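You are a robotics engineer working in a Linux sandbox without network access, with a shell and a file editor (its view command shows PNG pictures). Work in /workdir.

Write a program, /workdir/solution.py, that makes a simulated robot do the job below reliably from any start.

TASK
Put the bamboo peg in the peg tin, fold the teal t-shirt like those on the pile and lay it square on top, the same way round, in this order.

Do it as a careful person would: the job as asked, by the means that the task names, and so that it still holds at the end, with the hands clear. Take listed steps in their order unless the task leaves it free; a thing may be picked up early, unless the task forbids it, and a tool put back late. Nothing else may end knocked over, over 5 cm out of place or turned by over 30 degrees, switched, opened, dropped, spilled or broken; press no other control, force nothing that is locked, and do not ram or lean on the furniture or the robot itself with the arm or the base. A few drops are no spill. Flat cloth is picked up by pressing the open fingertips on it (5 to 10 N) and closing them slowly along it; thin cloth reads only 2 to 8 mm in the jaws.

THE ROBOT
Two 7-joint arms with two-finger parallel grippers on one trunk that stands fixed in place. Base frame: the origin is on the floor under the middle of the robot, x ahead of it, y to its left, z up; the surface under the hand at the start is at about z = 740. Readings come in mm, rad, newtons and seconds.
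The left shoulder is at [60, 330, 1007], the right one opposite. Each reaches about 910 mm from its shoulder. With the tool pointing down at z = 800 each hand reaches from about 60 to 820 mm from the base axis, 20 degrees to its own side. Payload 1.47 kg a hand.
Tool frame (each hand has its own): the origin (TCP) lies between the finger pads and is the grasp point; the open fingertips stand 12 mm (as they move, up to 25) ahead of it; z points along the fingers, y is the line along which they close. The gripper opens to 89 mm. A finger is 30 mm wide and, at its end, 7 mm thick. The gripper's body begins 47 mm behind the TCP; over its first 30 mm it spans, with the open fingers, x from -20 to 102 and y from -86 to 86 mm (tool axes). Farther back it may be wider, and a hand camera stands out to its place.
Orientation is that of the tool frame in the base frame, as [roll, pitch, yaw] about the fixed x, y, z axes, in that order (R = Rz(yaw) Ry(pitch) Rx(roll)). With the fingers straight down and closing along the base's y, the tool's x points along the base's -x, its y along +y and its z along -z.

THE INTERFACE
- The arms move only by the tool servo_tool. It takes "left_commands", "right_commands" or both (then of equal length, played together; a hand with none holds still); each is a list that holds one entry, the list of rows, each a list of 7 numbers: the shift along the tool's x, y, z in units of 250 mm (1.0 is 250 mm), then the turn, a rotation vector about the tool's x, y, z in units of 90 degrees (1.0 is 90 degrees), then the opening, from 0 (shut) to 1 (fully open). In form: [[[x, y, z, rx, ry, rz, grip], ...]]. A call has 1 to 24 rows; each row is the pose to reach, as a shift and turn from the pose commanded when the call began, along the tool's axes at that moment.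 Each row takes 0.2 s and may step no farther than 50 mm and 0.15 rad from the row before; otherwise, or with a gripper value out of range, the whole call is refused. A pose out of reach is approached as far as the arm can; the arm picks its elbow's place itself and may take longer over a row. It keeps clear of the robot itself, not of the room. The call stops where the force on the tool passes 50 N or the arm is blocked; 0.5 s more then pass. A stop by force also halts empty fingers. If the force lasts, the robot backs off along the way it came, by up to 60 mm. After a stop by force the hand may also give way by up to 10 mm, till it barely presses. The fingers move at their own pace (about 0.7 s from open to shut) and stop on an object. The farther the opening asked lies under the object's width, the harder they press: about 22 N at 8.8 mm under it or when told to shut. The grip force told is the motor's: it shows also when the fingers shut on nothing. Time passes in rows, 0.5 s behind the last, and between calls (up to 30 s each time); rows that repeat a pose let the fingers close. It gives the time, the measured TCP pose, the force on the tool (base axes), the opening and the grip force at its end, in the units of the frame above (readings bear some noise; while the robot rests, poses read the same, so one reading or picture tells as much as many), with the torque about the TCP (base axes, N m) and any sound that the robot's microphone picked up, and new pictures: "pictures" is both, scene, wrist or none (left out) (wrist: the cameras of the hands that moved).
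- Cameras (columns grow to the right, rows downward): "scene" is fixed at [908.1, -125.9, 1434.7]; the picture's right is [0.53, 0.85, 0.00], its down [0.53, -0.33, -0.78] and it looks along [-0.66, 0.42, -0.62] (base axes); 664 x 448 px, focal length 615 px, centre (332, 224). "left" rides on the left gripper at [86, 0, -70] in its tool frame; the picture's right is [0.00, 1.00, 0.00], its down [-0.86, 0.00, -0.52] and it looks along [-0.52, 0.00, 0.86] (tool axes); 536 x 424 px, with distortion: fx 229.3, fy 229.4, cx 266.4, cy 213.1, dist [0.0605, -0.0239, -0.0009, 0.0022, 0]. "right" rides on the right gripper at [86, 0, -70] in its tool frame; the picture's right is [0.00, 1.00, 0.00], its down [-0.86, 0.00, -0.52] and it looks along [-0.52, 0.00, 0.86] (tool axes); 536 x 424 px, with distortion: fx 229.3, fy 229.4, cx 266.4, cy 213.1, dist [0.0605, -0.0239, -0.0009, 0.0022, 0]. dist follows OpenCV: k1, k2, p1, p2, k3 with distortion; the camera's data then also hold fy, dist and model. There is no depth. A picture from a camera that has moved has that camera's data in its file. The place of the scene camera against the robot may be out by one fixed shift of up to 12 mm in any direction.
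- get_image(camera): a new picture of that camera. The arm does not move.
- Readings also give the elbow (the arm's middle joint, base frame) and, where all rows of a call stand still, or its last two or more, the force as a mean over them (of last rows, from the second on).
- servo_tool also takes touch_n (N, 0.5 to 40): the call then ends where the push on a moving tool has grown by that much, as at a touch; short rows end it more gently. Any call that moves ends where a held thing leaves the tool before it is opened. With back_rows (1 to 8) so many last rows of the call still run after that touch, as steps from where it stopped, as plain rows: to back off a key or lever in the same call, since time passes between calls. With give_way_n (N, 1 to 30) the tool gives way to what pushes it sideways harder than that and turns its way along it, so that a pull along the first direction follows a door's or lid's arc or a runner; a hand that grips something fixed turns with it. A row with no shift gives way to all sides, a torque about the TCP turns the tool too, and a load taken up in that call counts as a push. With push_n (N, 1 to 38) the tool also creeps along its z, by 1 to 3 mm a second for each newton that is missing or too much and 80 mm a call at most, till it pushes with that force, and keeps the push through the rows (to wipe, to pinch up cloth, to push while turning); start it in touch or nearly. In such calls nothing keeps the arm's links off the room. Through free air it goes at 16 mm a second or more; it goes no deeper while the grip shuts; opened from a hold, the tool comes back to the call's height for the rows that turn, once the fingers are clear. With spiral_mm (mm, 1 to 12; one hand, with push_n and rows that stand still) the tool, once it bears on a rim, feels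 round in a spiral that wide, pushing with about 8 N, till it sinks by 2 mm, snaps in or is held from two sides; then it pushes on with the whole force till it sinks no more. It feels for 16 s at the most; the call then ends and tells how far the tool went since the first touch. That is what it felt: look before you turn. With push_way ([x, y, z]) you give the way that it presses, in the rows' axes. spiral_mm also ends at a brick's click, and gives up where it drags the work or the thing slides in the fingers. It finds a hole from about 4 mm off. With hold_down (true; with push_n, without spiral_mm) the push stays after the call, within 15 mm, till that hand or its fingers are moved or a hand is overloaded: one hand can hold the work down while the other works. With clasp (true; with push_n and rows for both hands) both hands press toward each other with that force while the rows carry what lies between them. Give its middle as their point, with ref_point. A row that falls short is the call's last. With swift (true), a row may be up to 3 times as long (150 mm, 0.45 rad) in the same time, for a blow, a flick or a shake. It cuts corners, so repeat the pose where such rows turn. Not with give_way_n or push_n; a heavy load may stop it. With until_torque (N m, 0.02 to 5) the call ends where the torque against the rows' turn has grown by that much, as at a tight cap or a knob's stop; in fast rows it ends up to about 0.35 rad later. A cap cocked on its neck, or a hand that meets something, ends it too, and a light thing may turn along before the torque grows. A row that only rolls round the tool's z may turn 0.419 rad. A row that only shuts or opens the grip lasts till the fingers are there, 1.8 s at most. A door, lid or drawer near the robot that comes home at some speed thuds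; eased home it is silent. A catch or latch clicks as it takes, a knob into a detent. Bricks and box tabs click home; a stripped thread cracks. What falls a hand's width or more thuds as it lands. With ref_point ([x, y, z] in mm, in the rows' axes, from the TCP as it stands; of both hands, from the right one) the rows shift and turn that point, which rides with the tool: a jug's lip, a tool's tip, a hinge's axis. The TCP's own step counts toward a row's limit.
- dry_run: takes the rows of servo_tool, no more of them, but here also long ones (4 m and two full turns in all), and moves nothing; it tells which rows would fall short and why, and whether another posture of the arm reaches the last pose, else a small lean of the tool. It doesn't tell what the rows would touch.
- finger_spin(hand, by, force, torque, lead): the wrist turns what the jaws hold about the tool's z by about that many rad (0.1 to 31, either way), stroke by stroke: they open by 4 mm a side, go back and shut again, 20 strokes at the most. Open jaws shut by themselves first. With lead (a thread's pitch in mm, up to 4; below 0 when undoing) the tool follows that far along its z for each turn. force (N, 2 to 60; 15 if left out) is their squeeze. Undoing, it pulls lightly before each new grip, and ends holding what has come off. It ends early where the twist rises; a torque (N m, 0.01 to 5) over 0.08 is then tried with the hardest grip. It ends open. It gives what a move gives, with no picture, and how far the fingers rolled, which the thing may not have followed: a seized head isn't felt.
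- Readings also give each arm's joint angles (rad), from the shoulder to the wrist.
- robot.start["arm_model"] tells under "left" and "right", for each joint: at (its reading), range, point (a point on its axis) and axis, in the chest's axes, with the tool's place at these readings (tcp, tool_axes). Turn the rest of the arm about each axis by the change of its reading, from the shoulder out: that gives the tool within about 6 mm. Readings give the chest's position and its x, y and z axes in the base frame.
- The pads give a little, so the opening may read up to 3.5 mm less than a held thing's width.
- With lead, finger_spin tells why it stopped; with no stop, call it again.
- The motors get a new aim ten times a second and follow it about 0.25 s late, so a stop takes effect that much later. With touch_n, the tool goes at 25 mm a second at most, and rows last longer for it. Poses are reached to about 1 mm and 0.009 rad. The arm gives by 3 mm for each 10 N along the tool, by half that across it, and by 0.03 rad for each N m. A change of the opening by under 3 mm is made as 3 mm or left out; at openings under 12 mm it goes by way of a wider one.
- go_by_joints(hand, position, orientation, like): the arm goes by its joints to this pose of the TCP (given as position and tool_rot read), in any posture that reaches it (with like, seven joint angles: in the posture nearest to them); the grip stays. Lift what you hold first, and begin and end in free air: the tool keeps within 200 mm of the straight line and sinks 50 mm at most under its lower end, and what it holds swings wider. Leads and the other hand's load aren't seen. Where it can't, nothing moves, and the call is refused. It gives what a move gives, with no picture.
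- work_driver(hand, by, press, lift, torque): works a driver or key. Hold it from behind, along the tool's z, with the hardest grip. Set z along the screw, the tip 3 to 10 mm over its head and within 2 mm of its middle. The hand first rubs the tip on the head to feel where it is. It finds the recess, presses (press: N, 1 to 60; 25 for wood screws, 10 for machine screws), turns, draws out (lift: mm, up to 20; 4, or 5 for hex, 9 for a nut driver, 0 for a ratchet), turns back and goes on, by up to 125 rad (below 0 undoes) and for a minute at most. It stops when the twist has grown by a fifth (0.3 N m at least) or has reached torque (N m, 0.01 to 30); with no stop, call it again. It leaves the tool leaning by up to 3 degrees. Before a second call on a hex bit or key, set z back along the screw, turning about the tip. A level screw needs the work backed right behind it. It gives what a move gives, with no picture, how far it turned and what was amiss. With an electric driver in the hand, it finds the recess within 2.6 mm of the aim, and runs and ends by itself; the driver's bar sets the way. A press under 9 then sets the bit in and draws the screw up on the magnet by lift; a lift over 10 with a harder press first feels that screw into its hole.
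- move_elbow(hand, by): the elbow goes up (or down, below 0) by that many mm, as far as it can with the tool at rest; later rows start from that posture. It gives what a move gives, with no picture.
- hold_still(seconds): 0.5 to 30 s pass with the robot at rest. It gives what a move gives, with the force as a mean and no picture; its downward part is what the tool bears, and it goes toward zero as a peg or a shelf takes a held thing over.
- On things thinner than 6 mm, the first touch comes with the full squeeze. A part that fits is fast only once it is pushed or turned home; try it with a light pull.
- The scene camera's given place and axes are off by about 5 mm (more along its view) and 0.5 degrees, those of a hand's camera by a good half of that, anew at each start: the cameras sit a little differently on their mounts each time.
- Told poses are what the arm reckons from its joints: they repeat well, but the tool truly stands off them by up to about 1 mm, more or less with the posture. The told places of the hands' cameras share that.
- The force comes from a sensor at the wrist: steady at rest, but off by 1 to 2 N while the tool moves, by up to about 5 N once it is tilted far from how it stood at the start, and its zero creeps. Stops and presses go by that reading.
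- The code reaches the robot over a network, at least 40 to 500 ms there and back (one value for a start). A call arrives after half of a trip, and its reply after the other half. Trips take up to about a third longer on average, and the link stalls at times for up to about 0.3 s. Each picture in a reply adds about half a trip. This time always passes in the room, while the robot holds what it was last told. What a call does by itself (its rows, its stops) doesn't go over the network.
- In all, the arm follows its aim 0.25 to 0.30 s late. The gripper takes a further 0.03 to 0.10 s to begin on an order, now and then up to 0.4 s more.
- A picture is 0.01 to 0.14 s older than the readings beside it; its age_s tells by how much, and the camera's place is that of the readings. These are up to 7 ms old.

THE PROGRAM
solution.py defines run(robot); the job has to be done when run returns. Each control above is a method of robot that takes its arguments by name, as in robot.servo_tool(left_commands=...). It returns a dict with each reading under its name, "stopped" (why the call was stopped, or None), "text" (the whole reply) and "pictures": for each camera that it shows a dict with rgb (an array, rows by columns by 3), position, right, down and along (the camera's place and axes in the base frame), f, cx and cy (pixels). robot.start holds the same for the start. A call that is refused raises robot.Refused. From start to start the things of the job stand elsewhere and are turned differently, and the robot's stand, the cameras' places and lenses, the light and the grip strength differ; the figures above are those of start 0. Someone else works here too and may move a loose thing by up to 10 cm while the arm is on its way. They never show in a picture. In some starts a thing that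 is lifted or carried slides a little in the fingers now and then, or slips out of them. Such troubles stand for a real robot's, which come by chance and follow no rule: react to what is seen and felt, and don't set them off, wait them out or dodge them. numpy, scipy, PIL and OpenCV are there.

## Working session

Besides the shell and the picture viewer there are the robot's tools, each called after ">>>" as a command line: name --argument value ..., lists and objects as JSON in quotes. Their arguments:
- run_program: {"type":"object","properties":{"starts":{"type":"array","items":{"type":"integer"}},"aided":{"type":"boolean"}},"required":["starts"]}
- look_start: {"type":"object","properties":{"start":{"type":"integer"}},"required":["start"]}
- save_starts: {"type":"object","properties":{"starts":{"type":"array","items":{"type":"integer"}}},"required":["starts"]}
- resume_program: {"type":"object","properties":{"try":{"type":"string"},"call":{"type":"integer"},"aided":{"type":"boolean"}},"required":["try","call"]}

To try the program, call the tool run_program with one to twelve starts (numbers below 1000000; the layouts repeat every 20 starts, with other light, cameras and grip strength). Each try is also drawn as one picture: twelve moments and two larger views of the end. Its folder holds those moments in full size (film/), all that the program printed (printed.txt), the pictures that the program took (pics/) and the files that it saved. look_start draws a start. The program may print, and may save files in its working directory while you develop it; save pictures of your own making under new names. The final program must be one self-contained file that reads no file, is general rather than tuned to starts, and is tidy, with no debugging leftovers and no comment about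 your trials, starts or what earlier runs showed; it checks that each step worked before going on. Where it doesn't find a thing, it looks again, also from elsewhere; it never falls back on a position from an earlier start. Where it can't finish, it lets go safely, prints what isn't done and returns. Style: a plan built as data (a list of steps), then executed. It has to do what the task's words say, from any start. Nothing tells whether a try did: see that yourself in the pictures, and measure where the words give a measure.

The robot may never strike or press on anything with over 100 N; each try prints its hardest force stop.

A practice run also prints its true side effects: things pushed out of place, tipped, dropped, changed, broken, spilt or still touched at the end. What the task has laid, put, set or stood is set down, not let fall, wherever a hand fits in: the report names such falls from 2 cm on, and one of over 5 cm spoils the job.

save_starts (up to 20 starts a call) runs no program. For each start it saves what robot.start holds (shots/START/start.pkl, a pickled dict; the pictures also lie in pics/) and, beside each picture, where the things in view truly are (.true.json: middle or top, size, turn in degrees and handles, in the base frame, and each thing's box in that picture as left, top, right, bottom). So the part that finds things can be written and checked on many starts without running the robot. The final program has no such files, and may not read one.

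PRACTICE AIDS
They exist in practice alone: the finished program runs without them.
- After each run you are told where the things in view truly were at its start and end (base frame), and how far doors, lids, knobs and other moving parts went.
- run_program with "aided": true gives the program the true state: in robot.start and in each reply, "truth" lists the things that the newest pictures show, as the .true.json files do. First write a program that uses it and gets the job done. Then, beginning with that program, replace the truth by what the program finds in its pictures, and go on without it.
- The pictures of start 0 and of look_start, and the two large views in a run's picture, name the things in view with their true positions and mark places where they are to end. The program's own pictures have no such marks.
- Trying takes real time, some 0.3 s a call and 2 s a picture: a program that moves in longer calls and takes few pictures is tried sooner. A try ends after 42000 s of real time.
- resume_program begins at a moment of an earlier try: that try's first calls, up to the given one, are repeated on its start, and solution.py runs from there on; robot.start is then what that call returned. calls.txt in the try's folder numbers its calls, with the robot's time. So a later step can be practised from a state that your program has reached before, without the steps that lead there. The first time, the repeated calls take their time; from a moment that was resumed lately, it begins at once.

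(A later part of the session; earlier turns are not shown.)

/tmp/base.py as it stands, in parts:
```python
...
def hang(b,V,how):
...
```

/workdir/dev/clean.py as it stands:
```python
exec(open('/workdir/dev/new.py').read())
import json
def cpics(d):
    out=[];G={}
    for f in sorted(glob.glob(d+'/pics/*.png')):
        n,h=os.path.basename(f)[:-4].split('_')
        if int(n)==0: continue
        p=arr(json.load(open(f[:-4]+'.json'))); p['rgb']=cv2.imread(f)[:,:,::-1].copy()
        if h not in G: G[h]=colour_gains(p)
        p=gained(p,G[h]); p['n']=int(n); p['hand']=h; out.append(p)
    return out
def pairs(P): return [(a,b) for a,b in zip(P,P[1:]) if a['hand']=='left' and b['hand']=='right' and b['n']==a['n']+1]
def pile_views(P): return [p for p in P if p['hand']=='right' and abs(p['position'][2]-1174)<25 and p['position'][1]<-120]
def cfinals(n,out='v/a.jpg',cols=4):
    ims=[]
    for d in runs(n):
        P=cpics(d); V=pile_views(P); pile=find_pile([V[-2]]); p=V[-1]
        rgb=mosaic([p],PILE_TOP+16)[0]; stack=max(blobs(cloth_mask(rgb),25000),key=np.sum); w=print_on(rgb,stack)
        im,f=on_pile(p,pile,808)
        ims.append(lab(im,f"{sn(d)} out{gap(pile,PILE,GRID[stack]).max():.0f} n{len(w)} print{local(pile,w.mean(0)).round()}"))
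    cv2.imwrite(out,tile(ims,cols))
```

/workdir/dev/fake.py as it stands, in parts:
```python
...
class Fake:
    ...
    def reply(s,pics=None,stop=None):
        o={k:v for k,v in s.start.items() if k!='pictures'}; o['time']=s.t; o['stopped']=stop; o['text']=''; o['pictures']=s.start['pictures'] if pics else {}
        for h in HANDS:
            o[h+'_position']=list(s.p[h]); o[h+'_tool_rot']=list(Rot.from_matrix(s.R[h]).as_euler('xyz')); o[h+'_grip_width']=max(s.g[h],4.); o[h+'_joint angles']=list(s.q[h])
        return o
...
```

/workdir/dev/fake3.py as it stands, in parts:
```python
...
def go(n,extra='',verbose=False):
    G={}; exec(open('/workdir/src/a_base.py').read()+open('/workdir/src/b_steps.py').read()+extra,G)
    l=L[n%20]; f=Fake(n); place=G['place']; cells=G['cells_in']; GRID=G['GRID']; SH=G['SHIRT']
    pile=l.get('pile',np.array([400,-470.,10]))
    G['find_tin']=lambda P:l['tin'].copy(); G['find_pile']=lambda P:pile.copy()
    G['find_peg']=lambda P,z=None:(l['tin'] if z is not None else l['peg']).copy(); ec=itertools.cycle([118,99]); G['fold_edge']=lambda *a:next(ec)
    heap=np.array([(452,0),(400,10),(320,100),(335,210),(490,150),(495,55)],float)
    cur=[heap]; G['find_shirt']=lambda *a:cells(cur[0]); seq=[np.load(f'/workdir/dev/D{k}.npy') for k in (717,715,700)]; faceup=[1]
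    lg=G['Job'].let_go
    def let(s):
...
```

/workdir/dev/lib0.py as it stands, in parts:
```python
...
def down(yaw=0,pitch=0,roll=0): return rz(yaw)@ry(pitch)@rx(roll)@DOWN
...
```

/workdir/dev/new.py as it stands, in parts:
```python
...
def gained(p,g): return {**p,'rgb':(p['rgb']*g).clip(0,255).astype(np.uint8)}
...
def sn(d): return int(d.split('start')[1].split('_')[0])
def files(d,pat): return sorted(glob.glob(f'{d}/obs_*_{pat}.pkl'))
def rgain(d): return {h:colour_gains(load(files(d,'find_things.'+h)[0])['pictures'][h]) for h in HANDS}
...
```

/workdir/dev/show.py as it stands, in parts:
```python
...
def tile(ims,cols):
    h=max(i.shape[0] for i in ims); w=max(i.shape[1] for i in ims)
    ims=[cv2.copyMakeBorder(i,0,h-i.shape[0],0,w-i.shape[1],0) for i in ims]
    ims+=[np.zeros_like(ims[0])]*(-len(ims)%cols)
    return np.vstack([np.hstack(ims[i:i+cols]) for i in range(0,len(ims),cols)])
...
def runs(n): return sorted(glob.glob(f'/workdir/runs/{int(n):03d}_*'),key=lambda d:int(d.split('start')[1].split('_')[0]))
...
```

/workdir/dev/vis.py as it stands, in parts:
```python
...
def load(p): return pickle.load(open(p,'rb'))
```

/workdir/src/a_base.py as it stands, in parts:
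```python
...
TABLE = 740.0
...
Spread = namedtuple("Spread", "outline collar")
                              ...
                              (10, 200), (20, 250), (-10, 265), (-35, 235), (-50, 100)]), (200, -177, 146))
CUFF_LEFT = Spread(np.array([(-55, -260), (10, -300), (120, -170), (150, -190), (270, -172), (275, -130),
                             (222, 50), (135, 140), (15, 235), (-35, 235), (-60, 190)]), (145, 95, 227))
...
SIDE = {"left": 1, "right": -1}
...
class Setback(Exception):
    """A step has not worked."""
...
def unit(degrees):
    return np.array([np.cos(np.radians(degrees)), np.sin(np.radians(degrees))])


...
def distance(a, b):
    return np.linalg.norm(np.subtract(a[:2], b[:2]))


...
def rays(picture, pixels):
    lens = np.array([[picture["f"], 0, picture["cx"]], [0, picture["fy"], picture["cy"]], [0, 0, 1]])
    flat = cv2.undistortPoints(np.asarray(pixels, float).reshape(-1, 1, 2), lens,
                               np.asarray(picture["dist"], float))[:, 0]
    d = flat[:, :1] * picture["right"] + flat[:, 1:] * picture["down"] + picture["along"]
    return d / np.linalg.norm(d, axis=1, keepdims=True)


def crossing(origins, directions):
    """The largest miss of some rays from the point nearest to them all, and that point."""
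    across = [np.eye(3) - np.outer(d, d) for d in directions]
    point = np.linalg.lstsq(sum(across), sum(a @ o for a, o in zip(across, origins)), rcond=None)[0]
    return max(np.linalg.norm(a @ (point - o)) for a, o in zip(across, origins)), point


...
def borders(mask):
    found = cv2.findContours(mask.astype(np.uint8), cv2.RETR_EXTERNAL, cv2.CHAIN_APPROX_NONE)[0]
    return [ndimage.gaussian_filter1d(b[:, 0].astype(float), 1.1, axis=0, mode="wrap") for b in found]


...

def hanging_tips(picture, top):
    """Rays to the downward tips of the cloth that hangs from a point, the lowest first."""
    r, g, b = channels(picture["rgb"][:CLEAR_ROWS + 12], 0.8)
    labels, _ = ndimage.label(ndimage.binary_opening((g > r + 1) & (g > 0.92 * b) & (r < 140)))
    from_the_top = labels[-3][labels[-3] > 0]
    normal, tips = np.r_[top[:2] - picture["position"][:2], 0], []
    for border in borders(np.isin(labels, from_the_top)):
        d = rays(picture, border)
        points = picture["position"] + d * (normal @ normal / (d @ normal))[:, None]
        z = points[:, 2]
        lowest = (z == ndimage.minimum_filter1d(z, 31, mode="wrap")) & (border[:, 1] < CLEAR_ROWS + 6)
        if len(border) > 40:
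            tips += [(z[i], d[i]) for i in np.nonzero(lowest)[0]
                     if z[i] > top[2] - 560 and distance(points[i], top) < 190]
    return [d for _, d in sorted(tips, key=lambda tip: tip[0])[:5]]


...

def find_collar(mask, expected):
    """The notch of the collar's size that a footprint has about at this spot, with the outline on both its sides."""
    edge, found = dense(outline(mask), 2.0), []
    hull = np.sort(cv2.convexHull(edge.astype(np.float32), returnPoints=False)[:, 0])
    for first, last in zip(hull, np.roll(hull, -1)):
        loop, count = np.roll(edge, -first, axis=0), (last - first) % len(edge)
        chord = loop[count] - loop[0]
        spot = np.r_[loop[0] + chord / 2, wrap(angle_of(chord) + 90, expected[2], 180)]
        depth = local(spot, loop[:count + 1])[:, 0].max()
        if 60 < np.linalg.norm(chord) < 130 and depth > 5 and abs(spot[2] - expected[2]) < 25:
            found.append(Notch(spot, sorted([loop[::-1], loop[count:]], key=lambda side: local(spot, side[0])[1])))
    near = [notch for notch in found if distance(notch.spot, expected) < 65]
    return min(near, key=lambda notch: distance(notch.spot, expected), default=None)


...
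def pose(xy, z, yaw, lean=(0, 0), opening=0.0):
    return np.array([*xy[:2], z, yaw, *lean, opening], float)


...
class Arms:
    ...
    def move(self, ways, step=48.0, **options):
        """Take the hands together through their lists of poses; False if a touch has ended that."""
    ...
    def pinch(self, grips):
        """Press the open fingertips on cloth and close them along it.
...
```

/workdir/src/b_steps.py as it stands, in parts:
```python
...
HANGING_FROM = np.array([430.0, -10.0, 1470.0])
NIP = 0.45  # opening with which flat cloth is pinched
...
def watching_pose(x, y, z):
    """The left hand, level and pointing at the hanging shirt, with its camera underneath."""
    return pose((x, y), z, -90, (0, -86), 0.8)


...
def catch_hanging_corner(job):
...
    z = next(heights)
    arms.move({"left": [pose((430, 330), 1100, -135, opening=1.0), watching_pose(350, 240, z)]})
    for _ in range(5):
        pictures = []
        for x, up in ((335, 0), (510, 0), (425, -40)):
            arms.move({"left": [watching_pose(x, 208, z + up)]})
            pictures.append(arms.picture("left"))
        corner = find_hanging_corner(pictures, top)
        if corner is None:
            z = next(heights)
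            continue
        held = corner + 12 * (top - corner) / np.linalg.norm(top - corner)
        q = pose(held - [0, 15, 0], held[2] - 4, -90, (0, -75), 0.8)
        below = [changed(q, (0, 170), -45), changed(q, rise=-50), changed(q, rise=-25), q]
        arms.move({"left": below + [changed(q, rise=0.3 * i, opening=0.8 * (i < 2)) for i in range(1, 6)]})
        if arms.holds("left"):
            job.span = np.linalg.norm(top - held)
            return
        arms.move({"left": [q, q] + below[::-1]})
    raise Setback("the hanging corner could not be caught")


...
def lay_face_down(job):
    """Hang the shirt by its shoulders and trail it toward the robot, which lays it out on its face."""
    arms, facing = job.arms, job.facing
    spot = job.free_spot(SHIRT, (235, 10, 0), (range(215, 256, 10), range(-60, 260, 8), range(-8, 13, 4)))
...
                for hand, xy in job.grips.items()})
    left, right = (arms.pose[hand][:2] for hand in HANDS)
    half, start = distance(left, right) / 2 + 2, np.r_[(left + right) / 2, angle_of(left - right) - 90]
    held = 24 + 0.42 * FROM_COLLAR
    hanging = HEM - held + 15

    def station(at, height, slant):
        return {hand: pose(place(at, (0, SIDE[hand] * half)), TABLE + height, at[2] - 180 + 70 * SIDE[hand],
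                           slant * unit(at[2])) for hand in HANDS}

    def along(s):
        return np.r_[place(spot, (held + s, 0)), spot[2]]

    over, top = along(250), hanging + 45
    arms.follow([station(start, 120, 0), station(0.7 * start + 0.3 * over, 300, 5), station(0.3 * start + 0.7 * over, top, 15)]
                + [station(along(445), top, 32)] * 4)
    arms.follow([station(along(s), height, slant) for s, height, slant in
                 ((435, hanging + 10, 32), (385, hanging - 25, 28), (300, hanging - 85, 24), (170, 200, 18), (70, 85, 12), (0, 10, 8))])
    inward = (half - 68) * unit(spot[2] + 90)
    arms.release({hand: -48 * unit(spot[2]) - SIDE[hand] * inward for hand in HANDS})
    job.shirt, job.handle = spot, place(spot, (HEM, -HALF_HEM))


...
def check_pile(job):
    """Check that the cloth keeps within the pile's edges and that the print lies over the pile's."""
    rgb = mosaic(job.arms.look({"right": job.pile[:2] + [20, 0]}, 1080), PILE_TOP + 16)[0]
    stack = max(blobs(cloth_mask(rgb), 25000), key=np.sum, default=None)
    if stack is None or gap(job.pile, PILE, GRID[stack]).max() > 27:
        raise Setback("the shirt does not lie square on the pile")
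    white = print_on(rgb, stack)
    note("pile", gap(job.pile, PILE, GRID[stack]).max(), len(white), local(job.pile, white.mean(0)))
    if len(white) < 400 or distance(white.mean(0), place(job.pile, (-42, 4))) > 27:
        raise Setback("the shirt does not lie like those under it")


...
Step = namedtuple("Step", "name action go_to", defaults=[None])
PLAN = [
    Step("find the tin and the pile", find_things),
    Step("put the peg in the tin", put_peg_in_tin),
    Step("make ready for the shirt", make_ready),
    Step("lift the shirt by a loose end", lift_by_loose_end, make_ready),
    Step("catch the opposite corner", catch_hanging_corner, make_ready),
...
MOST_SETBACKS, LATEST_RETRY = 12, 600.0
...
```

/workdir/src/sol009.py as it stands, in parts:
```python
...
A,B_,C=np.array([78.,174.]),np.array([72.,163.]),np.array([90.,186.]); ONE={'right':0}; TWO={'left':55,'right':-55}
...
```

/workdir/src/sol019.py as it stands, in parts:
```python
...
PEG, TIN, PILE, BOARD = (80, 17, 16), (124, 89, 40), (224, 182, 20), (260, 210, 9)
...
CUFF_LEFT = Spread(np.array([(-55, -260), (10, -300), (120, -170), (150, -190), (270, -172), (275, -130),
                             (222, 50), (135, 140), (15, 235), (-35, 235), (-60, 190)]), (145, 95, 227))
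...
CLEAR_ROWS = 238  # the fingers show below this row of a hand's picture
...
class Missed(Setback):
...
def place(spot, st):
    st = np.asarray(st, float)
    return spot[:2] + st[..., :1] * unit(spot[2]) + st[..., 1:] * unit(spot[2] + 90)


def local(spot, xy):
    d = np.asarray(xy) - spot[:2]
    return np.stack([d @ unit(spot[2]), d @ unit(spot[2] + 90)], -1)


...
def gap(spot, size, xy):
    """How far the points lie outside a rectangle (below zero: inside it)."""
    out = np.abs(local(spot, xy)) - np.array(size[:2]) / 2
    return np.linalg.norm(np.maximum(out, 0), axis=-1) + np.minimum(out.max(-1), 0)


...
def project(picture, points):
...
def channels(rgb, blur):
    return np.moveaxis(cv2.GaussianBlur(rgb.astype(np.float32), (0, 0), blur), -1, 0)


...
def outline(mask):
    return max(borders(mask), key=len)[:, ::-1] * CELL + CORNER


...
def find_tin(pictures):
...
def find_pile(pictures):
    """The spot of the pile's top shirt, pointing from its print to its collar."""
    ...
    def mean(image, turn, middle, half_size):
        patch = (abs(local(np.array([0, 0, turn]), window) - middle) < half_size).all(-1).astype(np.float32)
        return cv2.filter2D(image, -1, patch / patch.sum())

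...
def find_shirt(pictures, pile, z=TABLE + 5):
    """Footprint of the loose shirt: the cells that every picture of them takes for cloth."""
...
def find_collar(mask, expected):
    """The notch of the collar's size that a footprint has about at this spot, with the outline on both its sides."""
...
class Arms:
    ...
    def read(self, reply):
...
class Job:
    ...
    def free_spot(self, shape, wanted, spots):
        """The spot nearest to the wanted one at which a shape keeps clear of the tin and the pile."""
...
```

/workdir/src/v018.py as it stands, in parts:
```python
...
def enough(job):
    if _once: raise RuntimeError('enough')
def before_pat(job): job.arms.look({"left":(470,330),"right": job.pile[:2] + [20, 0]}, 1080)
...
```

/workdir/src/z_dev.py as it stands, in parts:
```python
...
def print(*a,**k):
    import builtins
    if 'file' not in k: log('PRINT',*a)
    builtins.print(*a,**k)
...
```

View /workdir/v/a.jpg

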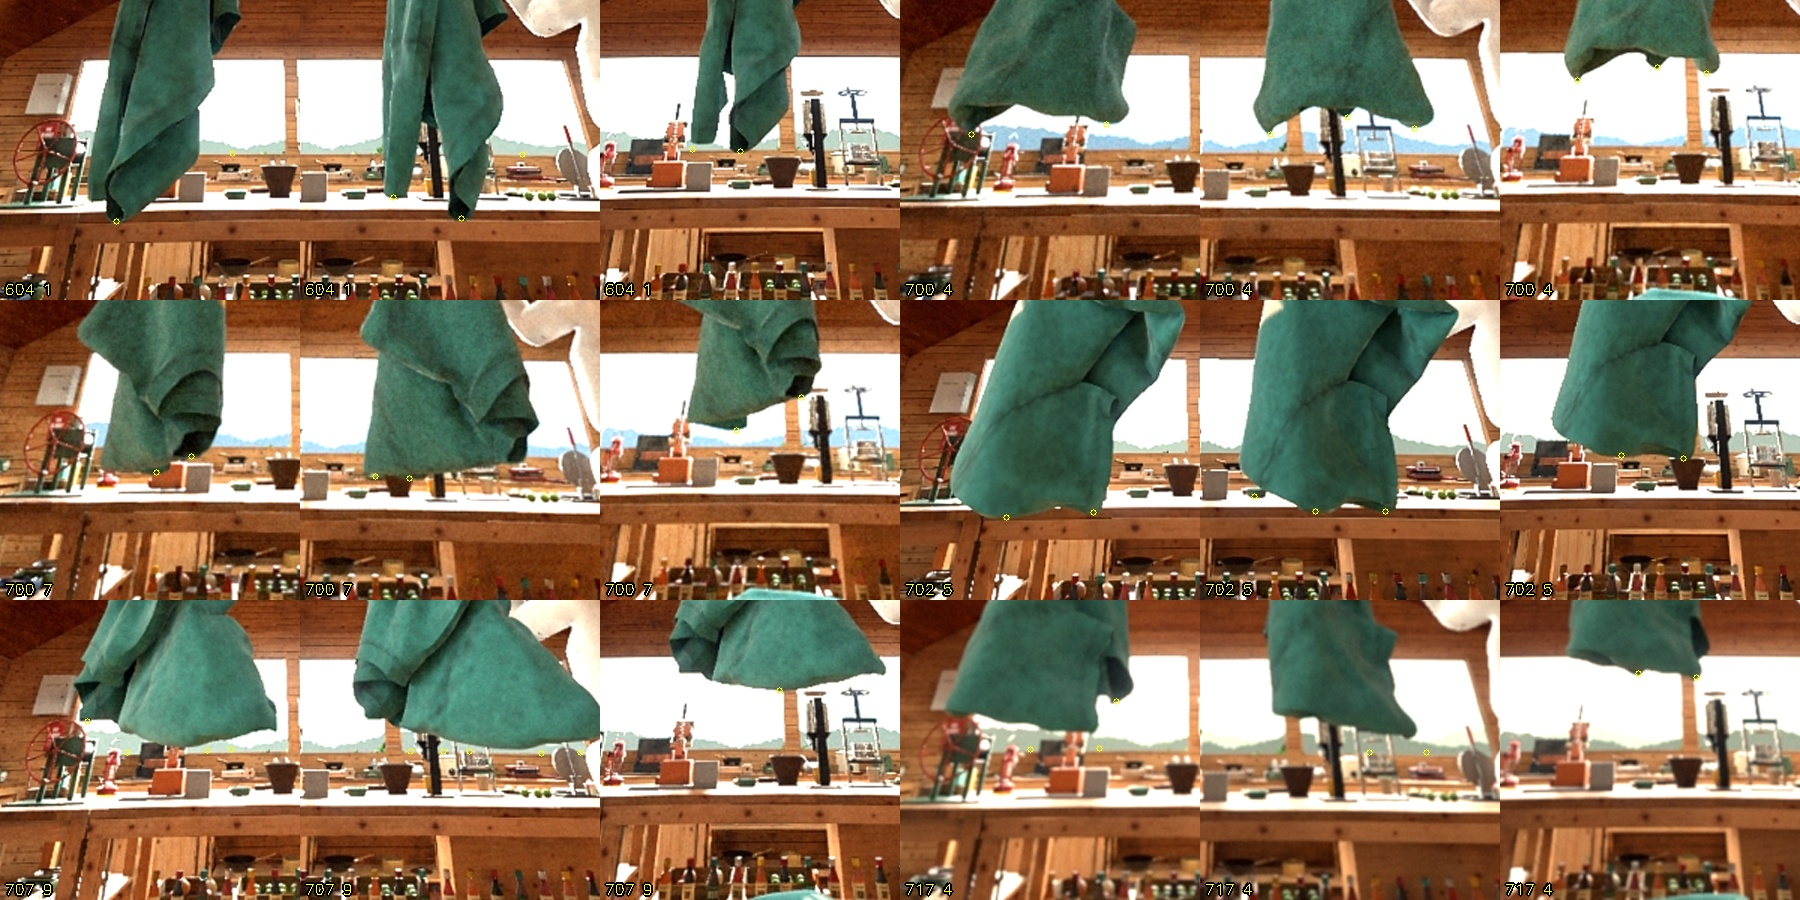

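```bash
cd /workdir; cat > dev/m2.py <<'E'
exec(open('dev/clean.py').read())
import pickle
im=np.full((620,900,3),255,'u1'); f=lambda st:np.c_[450-st[:,1]*1.3,480-st[:,0]*1.3].astype('i4')
class J(Job):
    def __init__(s): pass
for d in runs(19):
    if sn(d) not in (804,811,814,818): continue
    P=cpics(d); A=pairs(P); j=J(); j.pile=find_pile(list(A[1])); j.tin=find_tin(list(A[0]))
    spot=j.free_spot(CUFF_LEFT.outline,(370,50,0),(range(270,411,20),range(-60,260,10),range(-20,21,5)))
    for a,b in A:
        if (sn(d),a['n']) in ((804,114),(804,167),(804,219),(811,105),(811,160),(814,123),(814,176),(818,105)):
            fp=find_shirt([a,b],j.pile); o=outline(fp); c=find_collar(fp,np.r_[place(spot,(160,110)),spot[2]+224])
            print(sn(d),spot,'tin',gap(j.tin,TIN,o).min().round(),'board',gap(j.pile,BOARD,o).min().round(),local(spot,c.spot[:2]),c.spot[2]-spot[2])
            cv2.polylines(im,[f(local(spot,o))],True,(200,0,0),1)
cv2.polylines(im,[f(CUFF_LEFT.outline)],True,(0,0,255),2)
for s in range(-100,400,100): cv2.line(im,tuple(f(np.array([[s,-330]]))[0].tolist()),tuple(f(np.array([[s,330]]))[0].tolist()),(200,200,200))
for t in range(-300,400,100): cv2.line(im,tuple(f(np.array([[-100,t]]))[0].tolist()),tuple(f(np.array([[400,t]]))[0].tolist()),(200,200,200))
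cv2.imwrite('v/a.png',im)
# colours of cloth against what else passes the mask
S=pickle.load(open('/tmp/hang.pkl','rb'))
for s in S[::9]:
    p=s['P'][0]; r,g,b=channels(p['rgb'][:CLEAR_ROWS+12],0.8); m=ndimage.binary_opening((g>r+1)&(g>0.92*b)&(r<140))
    u,v=project(p,p['position']+np.array([[0,-5000,0]])); band=np.zeros_like(m); band[int(v[0])-14:int(v[0])+14]=1
    hills=m&band&(r>70); core=ndimage.binary_erosion(m&~band,iterations=2)
    print(s['n'],'hills',hills.sum(),np.percentile(r[hills],[5,50]) if hills.any() else '',np.percentile((g/r)[hills],[50,90]).round(2)*100 if hills.any() else '','cloth r',np.percentile(r[core],[1,50,99]),'g/r',np.percentile((g/r)[core],[1,5,50])*100)
E
python3 dev/m2.py
```

```text
804 [270. 160. -10.] tin 7.0 board 63.0 [182.1 124.3] 225.23680440786154
804 [270. 160. -10.] tin 31.0 board 50.0 [124.4 125.9] 229.16500312700487
804 [270. 160. -10.] tin 37.0 board 32.0 [170.2  93.8] 226.1571565640944
811 [330. 230.   0.] tin 1.0 board 78.0 [189.2 131.5] 226.76361201685836
811 [330. 230.   0.] tin 21.0 board 77.0 [172.7 131.9] 224.3122358996577
814 [290. 180.   0.] tin 5.0 board 68.0 [184.6 116.1] 220.7007853487446
814 [290. 180.   0.] tin 16.0 board 66.0 [177.  101.6] 220.8674718415183
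818 [370.  50.   0.] tin 74.0 board 88.0 [189.8 106.8] 220.81815860101017
400 hills 404 [ 71.7 108.5] [111. 126.] cloth r [  7.6  41.1 122.5] g/r [109.4 127.9 159.4]
417 hills 446 [72.8 95. ] [109. 136.] cloth r [  3.6  33.8 115.2] g/r [114.5 129.1 161. ]
606 hills 557 [ 73.5 125.8] [113. 121.] cloth r [  5.7  43.3 109.2] g/r [104.7 129.2 165.7]
615 hills 503 [ 74.4 106.9] [115. 128.] cloth r [  6.8  36.7 114.8] g/r [119.3 136.1 168.4]
700 hills 196 [70.6 81.6] [112. 132.] cloth r [  8.8  44.3 125.6] g/r [109.4 118.3 146.1]
702 hills 365 [ 75.4 109.2] [109. 112.] cloth r [  6.7  31.4 108.2] g/r [111.7 133.8 167. ]
703 hills 309 [73.1 91.5] [115. 133.] cloth r [ 4.  29.  99.9] g/r [103.8 126.5 178.2]
705 hills 448 [71.8 99.8] [110. 137.] cloth r [  8.8  67.3 109.1] g/r [107.5 122.  154.3]
707 hills 984 [ 91.1 114.2] [110. 112.] cloth r [  6.3  23.8 118. ] g/r [107.1 108.9 180.1]
709 hills 346 [ 73.5 112.2] [107. 115.] cloth r [  6.5  30.9 109.5] g/r [107.8 132.9 163.4]
710 hills 902 [ 75.7 127.5] [121. 123.] cloth r [  9.   26.5 133.5] g/r [104.7 113.1 176.6]
715 hills 286 [ 71.3 103.2] [108. 128.] cloth r [  4.8  25.4 112.1] g/r [122.3 134.9 179.5]
716 hills 157 [73.4 93.3] [109. 120.] cloth r [  8.3  32.8 120.8] g/r [114.8 127.6 158.2]
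717 hills 349 [71.6 90.9] [107. 136.] cloth r [  7.2  40.6 106.2] g/r [116.2 129.8 158.7]
724 hills 617 [ 73.5 107.5] [116. 134.] cloth r [19.5 48.2 95.4] g/r [118.5 131.8 159.5]
```

View /workdir/v/a.png

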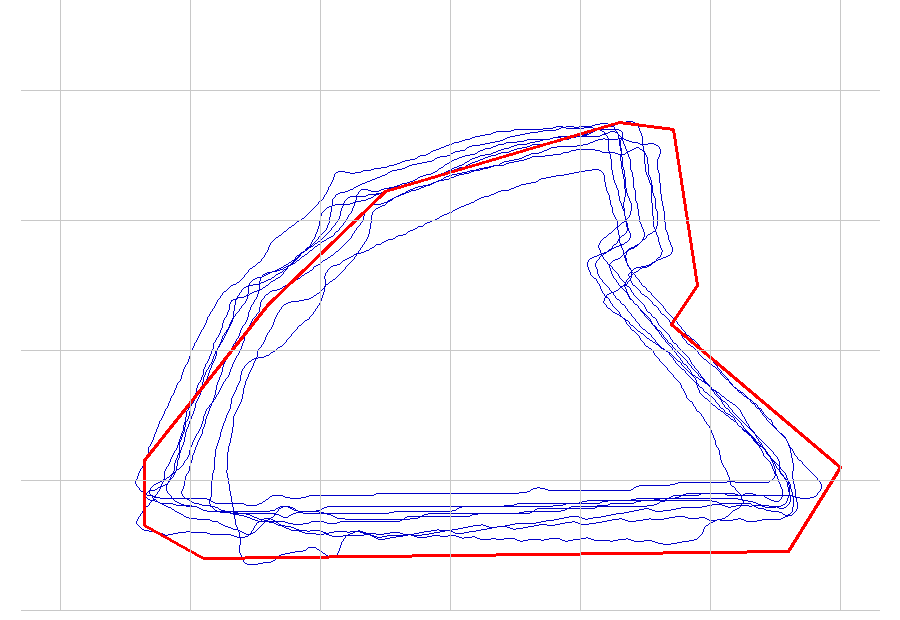

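```bash
cd /workdir; cp src/a_base.py src/a_base_019.bak; cp src/b_steps.py src/b_steps_019.bak
python3 - <<'E'
a=open('src/a_base.py').read(); b=open('src/b_steps.py').read()
def rep(s,o,n):
    assert s.count(o)==1,(s.count(o),o); return s.replace(o,n)
i=a.index('CUFF_LEFT = '); j=a.index('\nHANDS = ')
a=a[:i]+'''CUFF_LEFT = Spread(np.array([(-30, -262), (-5, -272), (140, -135), (175, -160), (270, -145), (272, -80),
                             (238, 92), (150, 178), (0, 238), (-35, 235), (-55, 150)]), (160, 105, 226))
'''+a[j:]
i=a.index('def hanging_tips'); j=a.index('def find_collar')
a=a[:i]+'''def hanging_cloth(picture):
    """Mask of the cloth that hangs into a picture taken upside down."""
    r, g, b = channels(picture["rgb"][:CLEAR_ROWS + 12], 0.8)
    green = (g > np.maximum(r + 1, 1.35 * r - 12)) & (g > 0.92 * b) & (r < 140)
    labels, _ = ndimage.label(ndimage.binary_opening(green))
    return np.isin(labels, labels[-3][labels[-3] > 0])


def hanging_tips(picture, mask, top):
    """Rays, as origin and direction, to the lowest tips of the cloth that hangs from a point."""
    origin, tips = picture["position"], []
    normal = np.r_[top[:2] - origin[:2], 0]
    for border in borders(mask):
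        d = rays(picture, border)
        points = origin + d * (normal @ normal / (d @ normal))[:, None]
        z = points[:, 2]
        lowest = (z == ndimage.minimum_filter1d(z, 31, mode="wrap")) & (border[:, 1] < CLEAR_ROWS + 6)
        if len(border) > 40:
            tips += [(z[i], d[i]) for i in np.nonzero(lowest)[0]
                     if z[i] > top[2] - 560 and distance(points[i], top) < 190]
    return [(origin, d) for _, d in sorted(tips, key=lambda tip: tip[0])[:3]]


def find_hanging_corner(pictures, top):
    """The lowest tip that three pictures show and none rules out; of two about as low, the one nearer to the robot."""
    masks = [hanging_cloth(picture) for picture in pictures]
    views = [hanging_tips(picture, mask, top) for picture, mask in zip(pictures, masks)]
    matches = [crossing(*zip(*match)) for trio in itertools.combinations(views, 3) for match in itertools.product(*trio)]
    found = np.reshape([(*tip, miss) for miss, tip in matches if miss < 6 and distance(tip, top) < 140], (-1, 4))
    for picture, mask in zip(pictures, masks):
        u, v = project(picture, found[:, :3])
        found = found[ndimage.map_coordinates(ndimage.distance_transform_edt(~mask), [v, u], order=1) < 5]
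    if not len(found):
        return None
    best = found[np.argmin(found @ [0.3, -0.05, 1, 2])]
    return np.median(found[np.linalg.norm(found - best, axis=1) < 20, :3], axis=0)


'''+a[j:]
b=rep(b,'''    arms, top, heights = job.arms, HANGING_FROM, itertools.cycle((1020, 1100, 1180))
    z = next(heights)
    arms.move({"left": [pose((430, 330), 1100, -135, opening=1.0), watching_pose(350, 240, z)]})
    for _ in range(5):
        pictures = []
        for x, up in ((335, 0), (510, 0), (425, -40)):
''','''    """Look at the shirt's lower end from below and from above, and take its lowest tip with the left hand."""
    arms, top, heights = job.arms, HANGING_FROM, itertools.cycle((1020, 1140))
    z = next(heights)
    arms.move({"left": [pose((430, 330), 1100, -135, opening=1.0), watching_pose(350, 240, z + 60)]})
    for _ in range(4):
        pictures = []
        for x, up in ((335, 80), (430, 90), (530, 80), (520, 0), (425, -40), (335, 0)):
''')
b=rep(b,'''    arms.pinch({hand: (pose(xy, TABLE - 0.5, np.clip(facing + 90 * SIDE[hand], -112, 112) - 180, opening=NIP), -unit(facing))
                for hand, xy in job.grips.items()})
''','''    yaws = {hand: facing - 180 + side * (78 if side * facing > 0 else 90) for hand, side in SIDE.items()}
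    arms.pinch({hand: (pose(xy, TABLE - 0.5, yaws[hand], opening=NIP), -unit(facing)) for hand, xy in job.grips.items()})
''')
b=rep(b,"place(job.pile, (-42, 4))) > 27","place(job.pile, (-38, 3))) > 42")
open('src/a_base.py','w').write(a); open('src/b_steps.py','w').write(b)
E
cat > dev/hang5.py <<'E'
exec(open('dev/clean.py').read())
import pickle
S=pickle.load(open('/tmp/hang.pkl','rb')); top_=HANGING_FROM; r=[]
for s in S:
    C=s['C']
    if C[:4,2].min()>1075: continue
    c=find_hanging_corner(s['P'],top_)
    d=None if c is None else np.linalg.norm(C[:4]-c,axis=1)
    r.append(f"{s['n']}.{s['i']}:{'HhSs'[C[:4,2].argmin()]}>"+('None' if c is None else 'HhSs'[d.argmin()]+f'{d.min():.0f}'))
print(*r)
for d in runs(19):
    W=[]
    for p in cpics(d):
        if p['hand']=='left' and abs(p['along'][2])<0.7: W.append(p)
        elif W: break
    print(sn(d),find_hanging_corner(W[:3],top_))
d=[d for d in runs(17) if sn(d)==604][0]; g=rgain(d)['left']; P=[gained(load(f)['pictures']['left'],g) for f in files(d,'catch_hanging_corner.left')[:6]]
t=time.time(); print(find_hanging_corner(P,top_),time.time()-t)
E
python3 dev/hang5.py; for n in 704 711 708 719 714 715; do python3 dev/fake3.py $n 2>&1 | grep -v "close call\|Could" | cut -c1-150; done
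```

```text
400.0:H>H7 403.0:H>H9 404.0:H>H9 405.0:H>H8 409.0:H>H4 410.0:H>H22 411.0:H>H7 413.0:H>H7 416.0:H>H15 417.0:H>H6 418.0:H>H6 419.0:H>H22 419.1:H>s21 601.0:H>H9 602.0:H>H6 602.1:H>H4 604.0:H>H30 604.1:H>H5 606.0:H>H12 607.0:H>H3 607.1:S>S21 608.0:H>H22 611.0:H>s13 612.0:H>H9 613.0:H>H3 614.0:H>H14 615.0:H>s16 619.0:H>H11 700.0:H>H7 700.3:s>s6 700.4:s>s17 700.5:s>None 700.6:s>s22 700.7:s>None 702.0:H>H40 702.3:s>None 702.4:s>s8 702.5:s>s16 702.6:s>s7 702.7:h>S8 703.0:H>H12 705.0:H>H6 705.9:S>S4 705.10:S>S12 707.0:H>H10 707.7:H>H19 707.8:S>None 707.9:S>None 707.10:S>None 709.0:H>H5 709.3:H>H8 709.4:H>H4 709.5:H>H9 709.6:S>S5 710.0:H>H12 715.0:H>H11 715.1:s>s67 715.2:h>None 715.3:h>h12 715.4:h>h23 715.5:s>s9 715.6:s>s10 715.7:s>s9 716.0:H>H7 716.1:s>None 716.2:h>h65 716.7:s>s96 716.8:s>s120 717.0:H>s14 717.1:H>s9 717.2:H>H4 717.3:S>S78 717.4:S>S13 717.5:S>S14 717.6:S>S7 717.7:S>S2 717.8:H>s15 717.9:H>H7 718.0:H>H17 718.1:H>s15 724.0:H>s13 724.3:S>S18 724.4:S>S12 724.5:S>S9 724.6:s>s16
800 [403.3 -10.4 992.9]
802 [391.  -58.2 990.6]
804 [380.5   2.5 995.3]
806 [394.   47.9 988.1]
808 [367.9 -24.6 989. ]
811 [458.1 -49.  988.7]
812 [405.7 -72.8 990.9]
813 [417.4   7.1 994.2]
814 [464.2 -44.6 993. ]
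817 [383.7 -40.8 992.7]
818 [456.9 -43.1 987.5]
819 [404.3   3.5 989.3]
[433.2  35.3 985.9] 0.04722857475280762
start 704
   spot [270. 210. -10.] tin 5.0 board 21.0
   spot [270. 140. -10.] tin 4.0 board 25.0
   spot [270. 140. -10.] tin 4.0 board 25.0
   spot [215. 116.   0.] tin 25.0 board 26.0
   spot [270. 140. -10.] tin 4.0 board 25.0
   NEAR pile spread_along_diagonal right 30 [ 311. -104.  802.]
   spot [215. 116.   0.] tin 25.0 board 26.0
     178 lay_on_pile left [ 328. -163.  828.] j7 2.39 2.95 j4 2.08 j6 0.5 1.24
     179 lay_on_pile left [ 285. -173.  922.] j7 2.92 2.98 j4 2.09 j6 0.5 0.74
     180 pat_flat left [470. 330. 964.] j7 0.23 2.93 j4 2.47 j6 0.73 1.11
   time 420 calls 193
start 711
   spot [290. 250.  -5.] tin 28.0 board 28.0
   spot [310. 190.   0.] tin 28.0 board 33.0
   spot [310. 190.   0.] tin 28.0 board 33.0
   spot [235. 164.   0.] tin 55.0 board 32.0
   spot [310. 190.   0.] tin 28.0 board 33.0
   spot [235. 164.   0.] tin 55.0 board 32.0
     178 lay_on_pile left [ 306. -168.  829.] j7 2.5 2.93 j4 2.03 j6 0.61 1.08
   time 419 calls 192
start 708
   spot [370.  20.   0.] tin 24.0 board 86.0
   spot [370. -30.   0.] tin 25.0 board 47.0
   spot [370. -30.   0.] tin 25.0 board 47.0
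   spot [235.   4.   0.] tin 27.0 board 143.0
   spot [370. -30.   0.] tin 25.0 board 47.0
   spot [235.   4.   0.] tin 27.0 board 143.0
     140 lay_face_down left [350. 123. 770.] j7 2.88 2.93 j4 2.66 j6 0.43 0.59
     141 lay_face_down left [339. 108. 764.] j7 2.93 2.97 j4 2.66 j6 0.4 0.41
     142 lay_face_down left [ 726.  134. 1188.] j7 1.6 2.93 j4 2.65 j6 0.55 1.49
   time 423 calls 192
start 719
   spot [270. 250. -20.] tin -2.0 board 24.0
   spot [270. 150. -20.] tin -2.0 board 24.0
   spot [270. 150. -20.] tin -2.0 board 24.0
   spot [215. 172.  -8.] tin -5.0 board 24.0
   spot [270. 150. -20.] tin -2.0 board 24.0
   spot [215. 172.  -8.] tin -5.0 board 24.0
     170 fold_in_half right [201. 113. 868.] j7 2.88 2.94 j4 2.43 j6 0.31 0.55
     171 find_packet right [ 423. -100. 1214.] j7 0.58 2.92 j4 2.38 j6 0.6 1.82
   time 420 calls 192
start 714
   spot [290. 220.  -5.] tin 21.0 board 37.0
   spot [270. 140.   0.] tin 23.0 board 32.0
   spot [270. 140.   0.] tin 23.0 board 32.0
   spot [235. 132.   0.] tin 30.0 board 37.0
   spot [270. 140.   0.] tin 23.0 board 32.0
   spot [235. 132.   0.] tin 30.0 board 37.0
     178 lay_on_pile left [ 333. -186.  828.] j7 2.49 2.96 j4 1.93 j6 0.63 1.17
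     179 lay_on_pile left [ 291. -203.  922.] j7 2.9 2.96 j4 1.93 j6 0.63 0.86
   time 425 calls 193
start 715
   spot [370.  50.   0.] tin 35.0 board 95.0
   spot [370. -10.   0.] tin 31.0 board 54.0
   spot [370. -10.   0.] tin 31.0 board 54.0
   spot [235.  12.   0.] tin 49.0 board 133.0
   spot [370. -10.   0.] tin 31.0 board 54.0
   spot [235.  12.   0.] tin 49.0 board 133.0
     141 lay_face_down left [339. 128. 764.] j7 2.88 2.93 j4 2.7 j6 0.39 0.4
   time 424 calls 192
```

```bash
cd /workdir; cat > dev/hang6.py <<'E'
exec(open('dev/clean.py').read())
import pickle
S=pickle.load(open('/tmp/hang.pkl','rb')); top_=HANGING_FROM; ims=[]
for s in S:
    if (s['n'],s['i']) not in ((419,1),(611,0),(615,0),(718,1),(724,0),(702,0)): continue
    C=s['C']; P=s['P']; masks=[hanging_cloth(p) for p in P]; views=[hanging_tips(p,m,top_) for p,m in zip(P,masks)]
    print(s['n'],'H',C[0],'s',C[3])
    for match in itertools.product(*views):
        miss,tip=crossing(*zip(*match))
        if miss<10 and distance(tip,top_)<140: print('   ',round(miss,1),tip,[round(float(ndimage.map_coordinates(ndimage.distance_transform_edt(~m),np.array(project(p,[tip]))[::-1],order=1)[0]),1) for p,m in zip(P,masks)])
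    for p,m,V in zip(P,masks,views):
        im=np.clip(p['rgb'][:,:,::-1]*1.5,0,255).astype('u1').copy(); cc=int(np.mean(project(p,[[430,-10,1020]])[0])); k=2
        im=cv2.resize(im,None,fx=k,fy=k,interpolation=cv2.INTER_CUBIC)
        for b in borders(m): cv2.polylines(im,[(b*k).astype('i4')],True,(255,0,255),1)
        for o,r in V: u,v=project(p,[o+200*r]); cv2.circle(im,(int(u[0]*k),int(v[0]*k)),3,(0,255,255),1)
        lo=int(np.clip(cc*k-150,0,772)); ims.append(lab(np.ascontiguousarray(im[220:500,lo:lo+300][::-1,::-1]),f"{s['n']} {s['i']}"))
cv2.imwrite('v/a.jpg',tile(ims,6))
E
python3 dev/hang6.py
```

```text
419 H [420.  27. 985.] s [ 475.  -28. 1003.]
    2.3 [ 470.2  -48.2 1000.5] [0.0, 0.0, 0.6]
    8.7 [426.1  78.7 976.4] [0.0, 6.5, 3.5]
611 H [407.  40. 988.] s [ 475.  -15. 1003.]
    3.3 [469.9 -20.1 991.7] [0.3, 0.2, 0.3]
    6.6 [410.1  43.  988.4] [1.1, 2.9, 3.0]
615 H [392.  -2. 985.] s [ 465.   -9. 1001.]
    1.0 [475.5 -20.  994.9] [0.0, 0.0, 0.5]
    6.4 [394.9  -5.7 991.7] [4.9, 0.0, 0.8]
702 H [405.  25. 982.] s [ 474.  -24. 1000.]
    2.2 [473.3 -36.3 994.2] [0.2, 0.1, 0.0]
    3.3 [399.3 -11.6 996.5] [1.6, 0.0, 0.6]
718 H [455.  27. 977.] s [ 482.  -35. 1004.]
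    7.1 [453.7  20.2 984. ] [2.5, 0.8, 0.0]
    3.4 [470.  -31.6 996.2] [0.0, 1.5, 0.0]
724 H [405.   0. 987.] s [ 473.  -24. 1005.]
    0.2 [481.4 -24.2 994.7] [0.0, 0.0, 0.1]
    6.3 [402.1 -11.6 994.2] [3.9, 0.0, 2.1]
```

View /workdir/v/a.jpg

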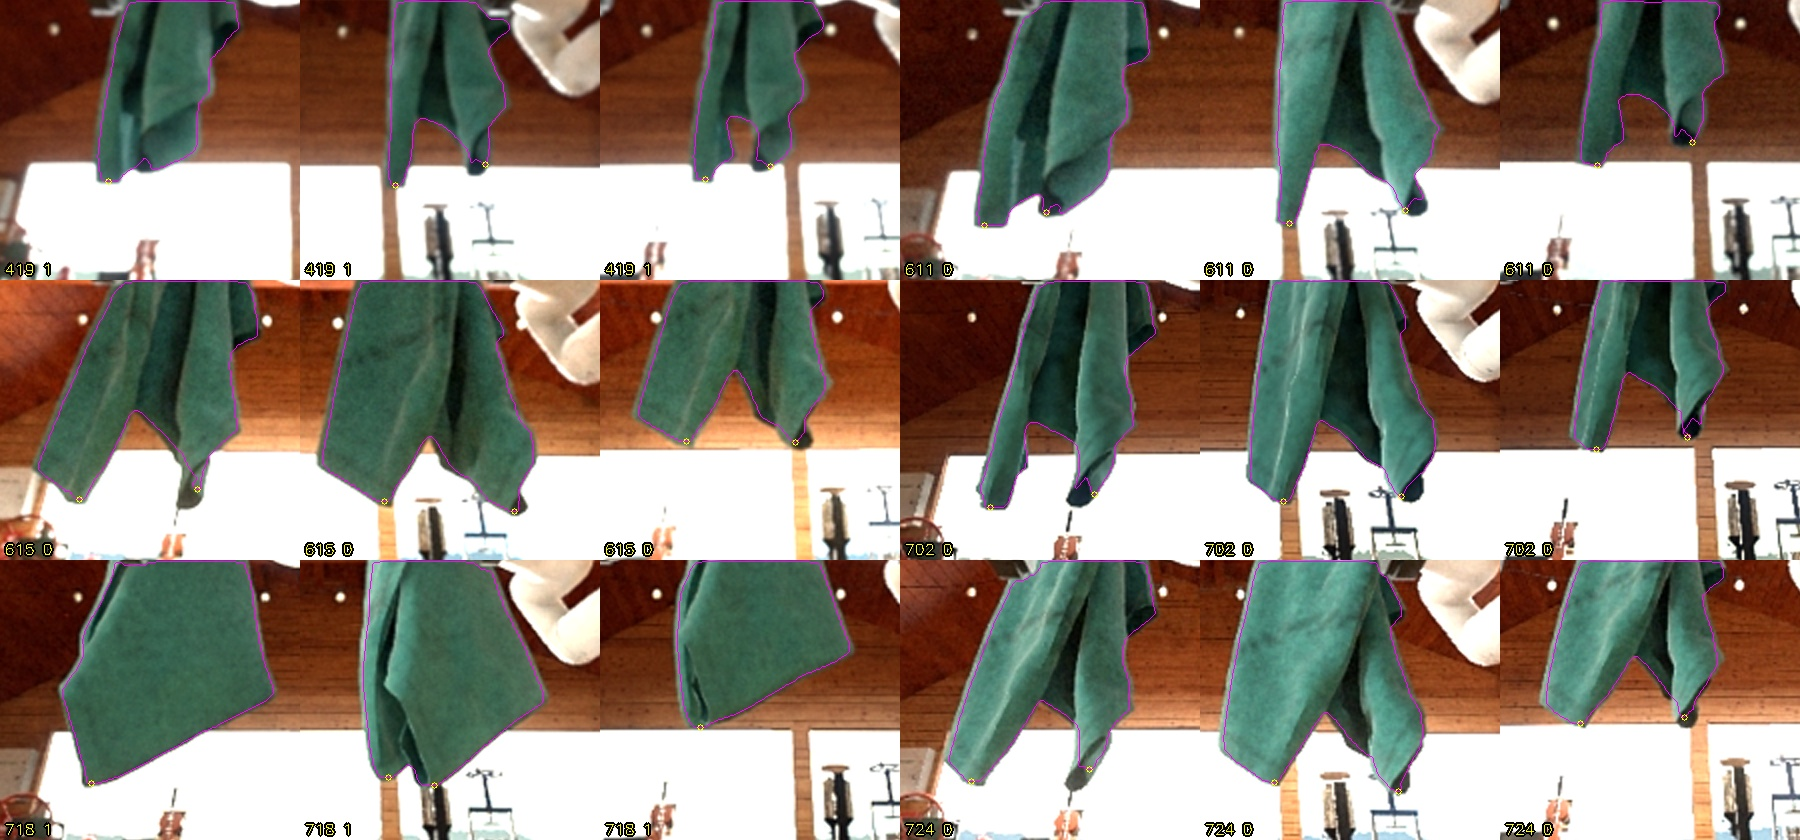

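```bash
cd /workdir; cat > dev/hang7.py <<'E'
exec(open('dev/clean.py').read())
import pickle
S=[s for s in pickle.load(open('/tmp/hang.pkl','rb')) if s['C'][:4,2].argmin()==0 and s['C'][0,2]<1010]; top_=HANGING_FROM
def mk(d,k,r0,bb,b0):
    def f(picture):
        r,g,b=channels(picture['rgb'][:CLEAR_ROWS+12],0.8)
        labels,_=ndimage.label(ndimage.binary_opening((g>r+d+k*np.maximum(r-r0,0))&(g>bb*b-b0)&(r<140)))
        return np.isin(labels,labels[-3][labels[-3]>0])
    return f
for par in [(1,0,0,.92,0),(1,.35,37,.92,0),(1,.6,62,.92,0),(1,.6,62,.92,6),(1,.6,62,.92,12),(-1,.6,62,.92,6),(-1,.6,62,.92,12),(-3,.6,58,.92,12),(-5,.7,58,.92,12),(-3,.8,70,.92,12),(-3,.8,70,.8,6)]:
    hanging_cloth=mk(*par); E=[];bad=[]
    for s in S:
        c=find_hanging_corner(s['P'],top_); e=99 if c is None else np.linalg.norm(c-s['C'][0]); E.append(e)
        if e>20: bad.append(f"{s['n']}.{s['i']}:{e:.0f}")
    print(par,len(E),np.percentile(E,[50,75,90]),*bad)
E
python3 dev/hang7.py
```

```text
(1, 0, 0, 0.92, 0) 43 [ 7.8 14.9 33.7] 410.0:28 604.0:35 619.0:31 702.0:34 709.3:99 717.0:134 717.8:75
(1, 0.35, 37, 0.92, 0) 43 [ 9.4 22.1 79.6] 410.0:22 419.0:22 419.1:92 604.0:30 608.0:22 611.0:87 615.0:86 702.0:40 717.0:132 717.8:76 718.1:63 724.0:80
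(1, 0.6, 62, 0.92, 0) 43 [ 7.2 12.2 28.2] 410.0:27 604.0:28 608.0:22 611.0:85 702.0:37 717.0:132 717.8:73
(1, 0.6, 62, 0.92, 6) 43 [ 6.9 10.8 26.3] 410.0:27 418.0:114 419.1:85 604.0:21 608.0:22 717.0:132 717.8:73
(1, 0.6, 62, 0.92, 12) 43 [ 6.9 10.8 26.3] 410.0:27 418.0:114 419.1:85 604.0:21 608.0:22 717.0:132 717.8:73
(-1, 0.6, 62, 0.92, 6) 43 [ 7.  11.  55.4] 410.0:22 418.0:106 419.1:85 604.0:23 717.0:132 717.8:73 718.1:64
(-1, 0.6, 62, 0.92, 12) 43 [ 7.  11.  55.4] 410.0:22 418.0:106 419.1:85 604.0:23 717.0:132 717.8:73 718.1:64
(-3, 0.6, 58, 0.92, 12) 43 [ 7.1 10.9 70.8] 410.0:122 418.0:106 419.1:85 604.0:21 717.0:131 717.8:73 718.1:64
(-5, 0.7, 58, 0.92, 12) 43 [ 7.2 11.4 96.1] 403.0:197 410.0:143 416.0:109 418.0:106 419.1:85 604.0:21 717.0:99 717.8:73 718.1:64
(-3, 0.8, 70, 0.92, 12) 43 [ 7.1 12.  72.2] 410.0:140 418.0:108 419.1:92 604.0:29 717.0:131 717.8:74 718.1:64
(-3, 0.8, 70, 0.8, 6) 43 [ 7.1 12.  72.2] 410.0:140 418.0:108 419.1:92 604.0:29 717.0:131 717.8:74 718.1:64
```

```bash
cd /workdir; python3 - <<'E'
a=open('src/a_base.py').read()
o="green = (g > np.maximum(r + 1, 1.35 * r - 12)) & (g > 0.92 * b) & (r < 140)"
assert o in a
a=a.replace(o,"green = (g > np.maximum(r + 1, 1.6 * r - 36)) & (g > 0.92 * b - 6) & (r < 140)").replace("if miss < 6 and distance(tip, top)","if miss < 8 and distance(tip, top)")
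open('src/a_base.py','w').write(a)
E
cat > src/v020.py <<'E'
RETRIES=99; LATEST_RETRY=265.
PLAN[:]=[s for s in PLAN if s.action is not put_peg_in_tin]
_once=[]; _laid=[]
def survey_hang(job):
    if _once: return
    _once.append(1); arms=job.arms
    arms.move({"left": [pose((430, 330), 1100, -135, opening=1.0), watching_pose(350, 240, 1080)]})
    for d in (0,-40):
        arms.move({"right":[pose(HANGING_FROM,1470,-90+d,80*unit(90+d))]*(1+6*(d!=0))},20)
        for x, up in ((335, 80), (430, 90), (530, 80), (520, 0), (425, -40), (335, 0)):
            arms.move({"left": [watching_pose(x, 208, 1020 + up)]}); arms.picture("left")
    arms.move({"right":[pose(HANGING_FROM,1470,-90,(0,80))]},20)
def forced(job):
    _laid.append(1)
    if job.arms.reply["time"]<265: raise Setback('forced')
    raise RuntimeError('enough')
def _after(f,g): PLAN.insert([s.action for s in PLAN].index(f)+1,Step(g.__name__,g,make_ready))
_after(lift_by_loose_end,survey_hang); _after(find_outline,forced)
E
cat src/a_base.py src/b_steps.py src/z_dev.py src/v020.py > solution.py
cat > /tmp/ex.py <<'E'
exec(open('/workdir/src/v020.py').read().replace("raise RuntimeError('enough')","return"))
E
python3 dev/fake2.py /tmp/ex.py 824 2>&1 | tail -12; mkdir -p /tmp/x_start824 && cd /tmp/x_start824 && python3 -c "exec(open('/workdir/solution.py').read()); print([s.name for s in PLAN])"
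```

```text
start 824
   spot [270. 210. -10.] tin 5.0 board 21.0
   spot [215. 116.   0.] tin 25.0 board 26.0
     42 lay_face_down right [300. -47. 826.] j7 0.54 3.04 j4 2.59 j6 0.63 1.83
     43 lay_face_down right [300. -47. 770.] j7 3.02 3.05 j4 2.61 j6 0.44 0.59
     44 lay_face_down right [287. -33. 764.] j7 3.0 3.05 j4 2.61 j6 0.42 0.42
     45 lay_face_down right [ 704.  -17. 1186.] j7 1.51 2.99 j4 2.59 j6 0.56 1.58
   close call 47 [125, 4, 21, 22] [232. 181. 854.] [224.  48. 854.]
   close call 48 [126, 0, 21, 22] [ 490.  266. 1214.] [ 490. -100. 1214.]
   time 107 calls 52
Could not forced: forced
Not done: forced; fold its right side in; check that fold; fold its left side in; find its hem; fold it in half; find the packet; lay it on the pile; pat it flat; check the pile
['find the tin and the pile', 'make ready for the shirt', 'lift the shirt by a loose end', 'survey_hang', 'catch the opposite corner', 'spread the shirt', 'find its shoulders', 'lay it on its face', 'find its outline', 'forced', 'fold its right side in', 'check that fold', 'fold its left side in', 'find its hem', 'fold it in half', 'find the packet', 'lay it on the pile', 'pat it flat', 'check the pile']
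```

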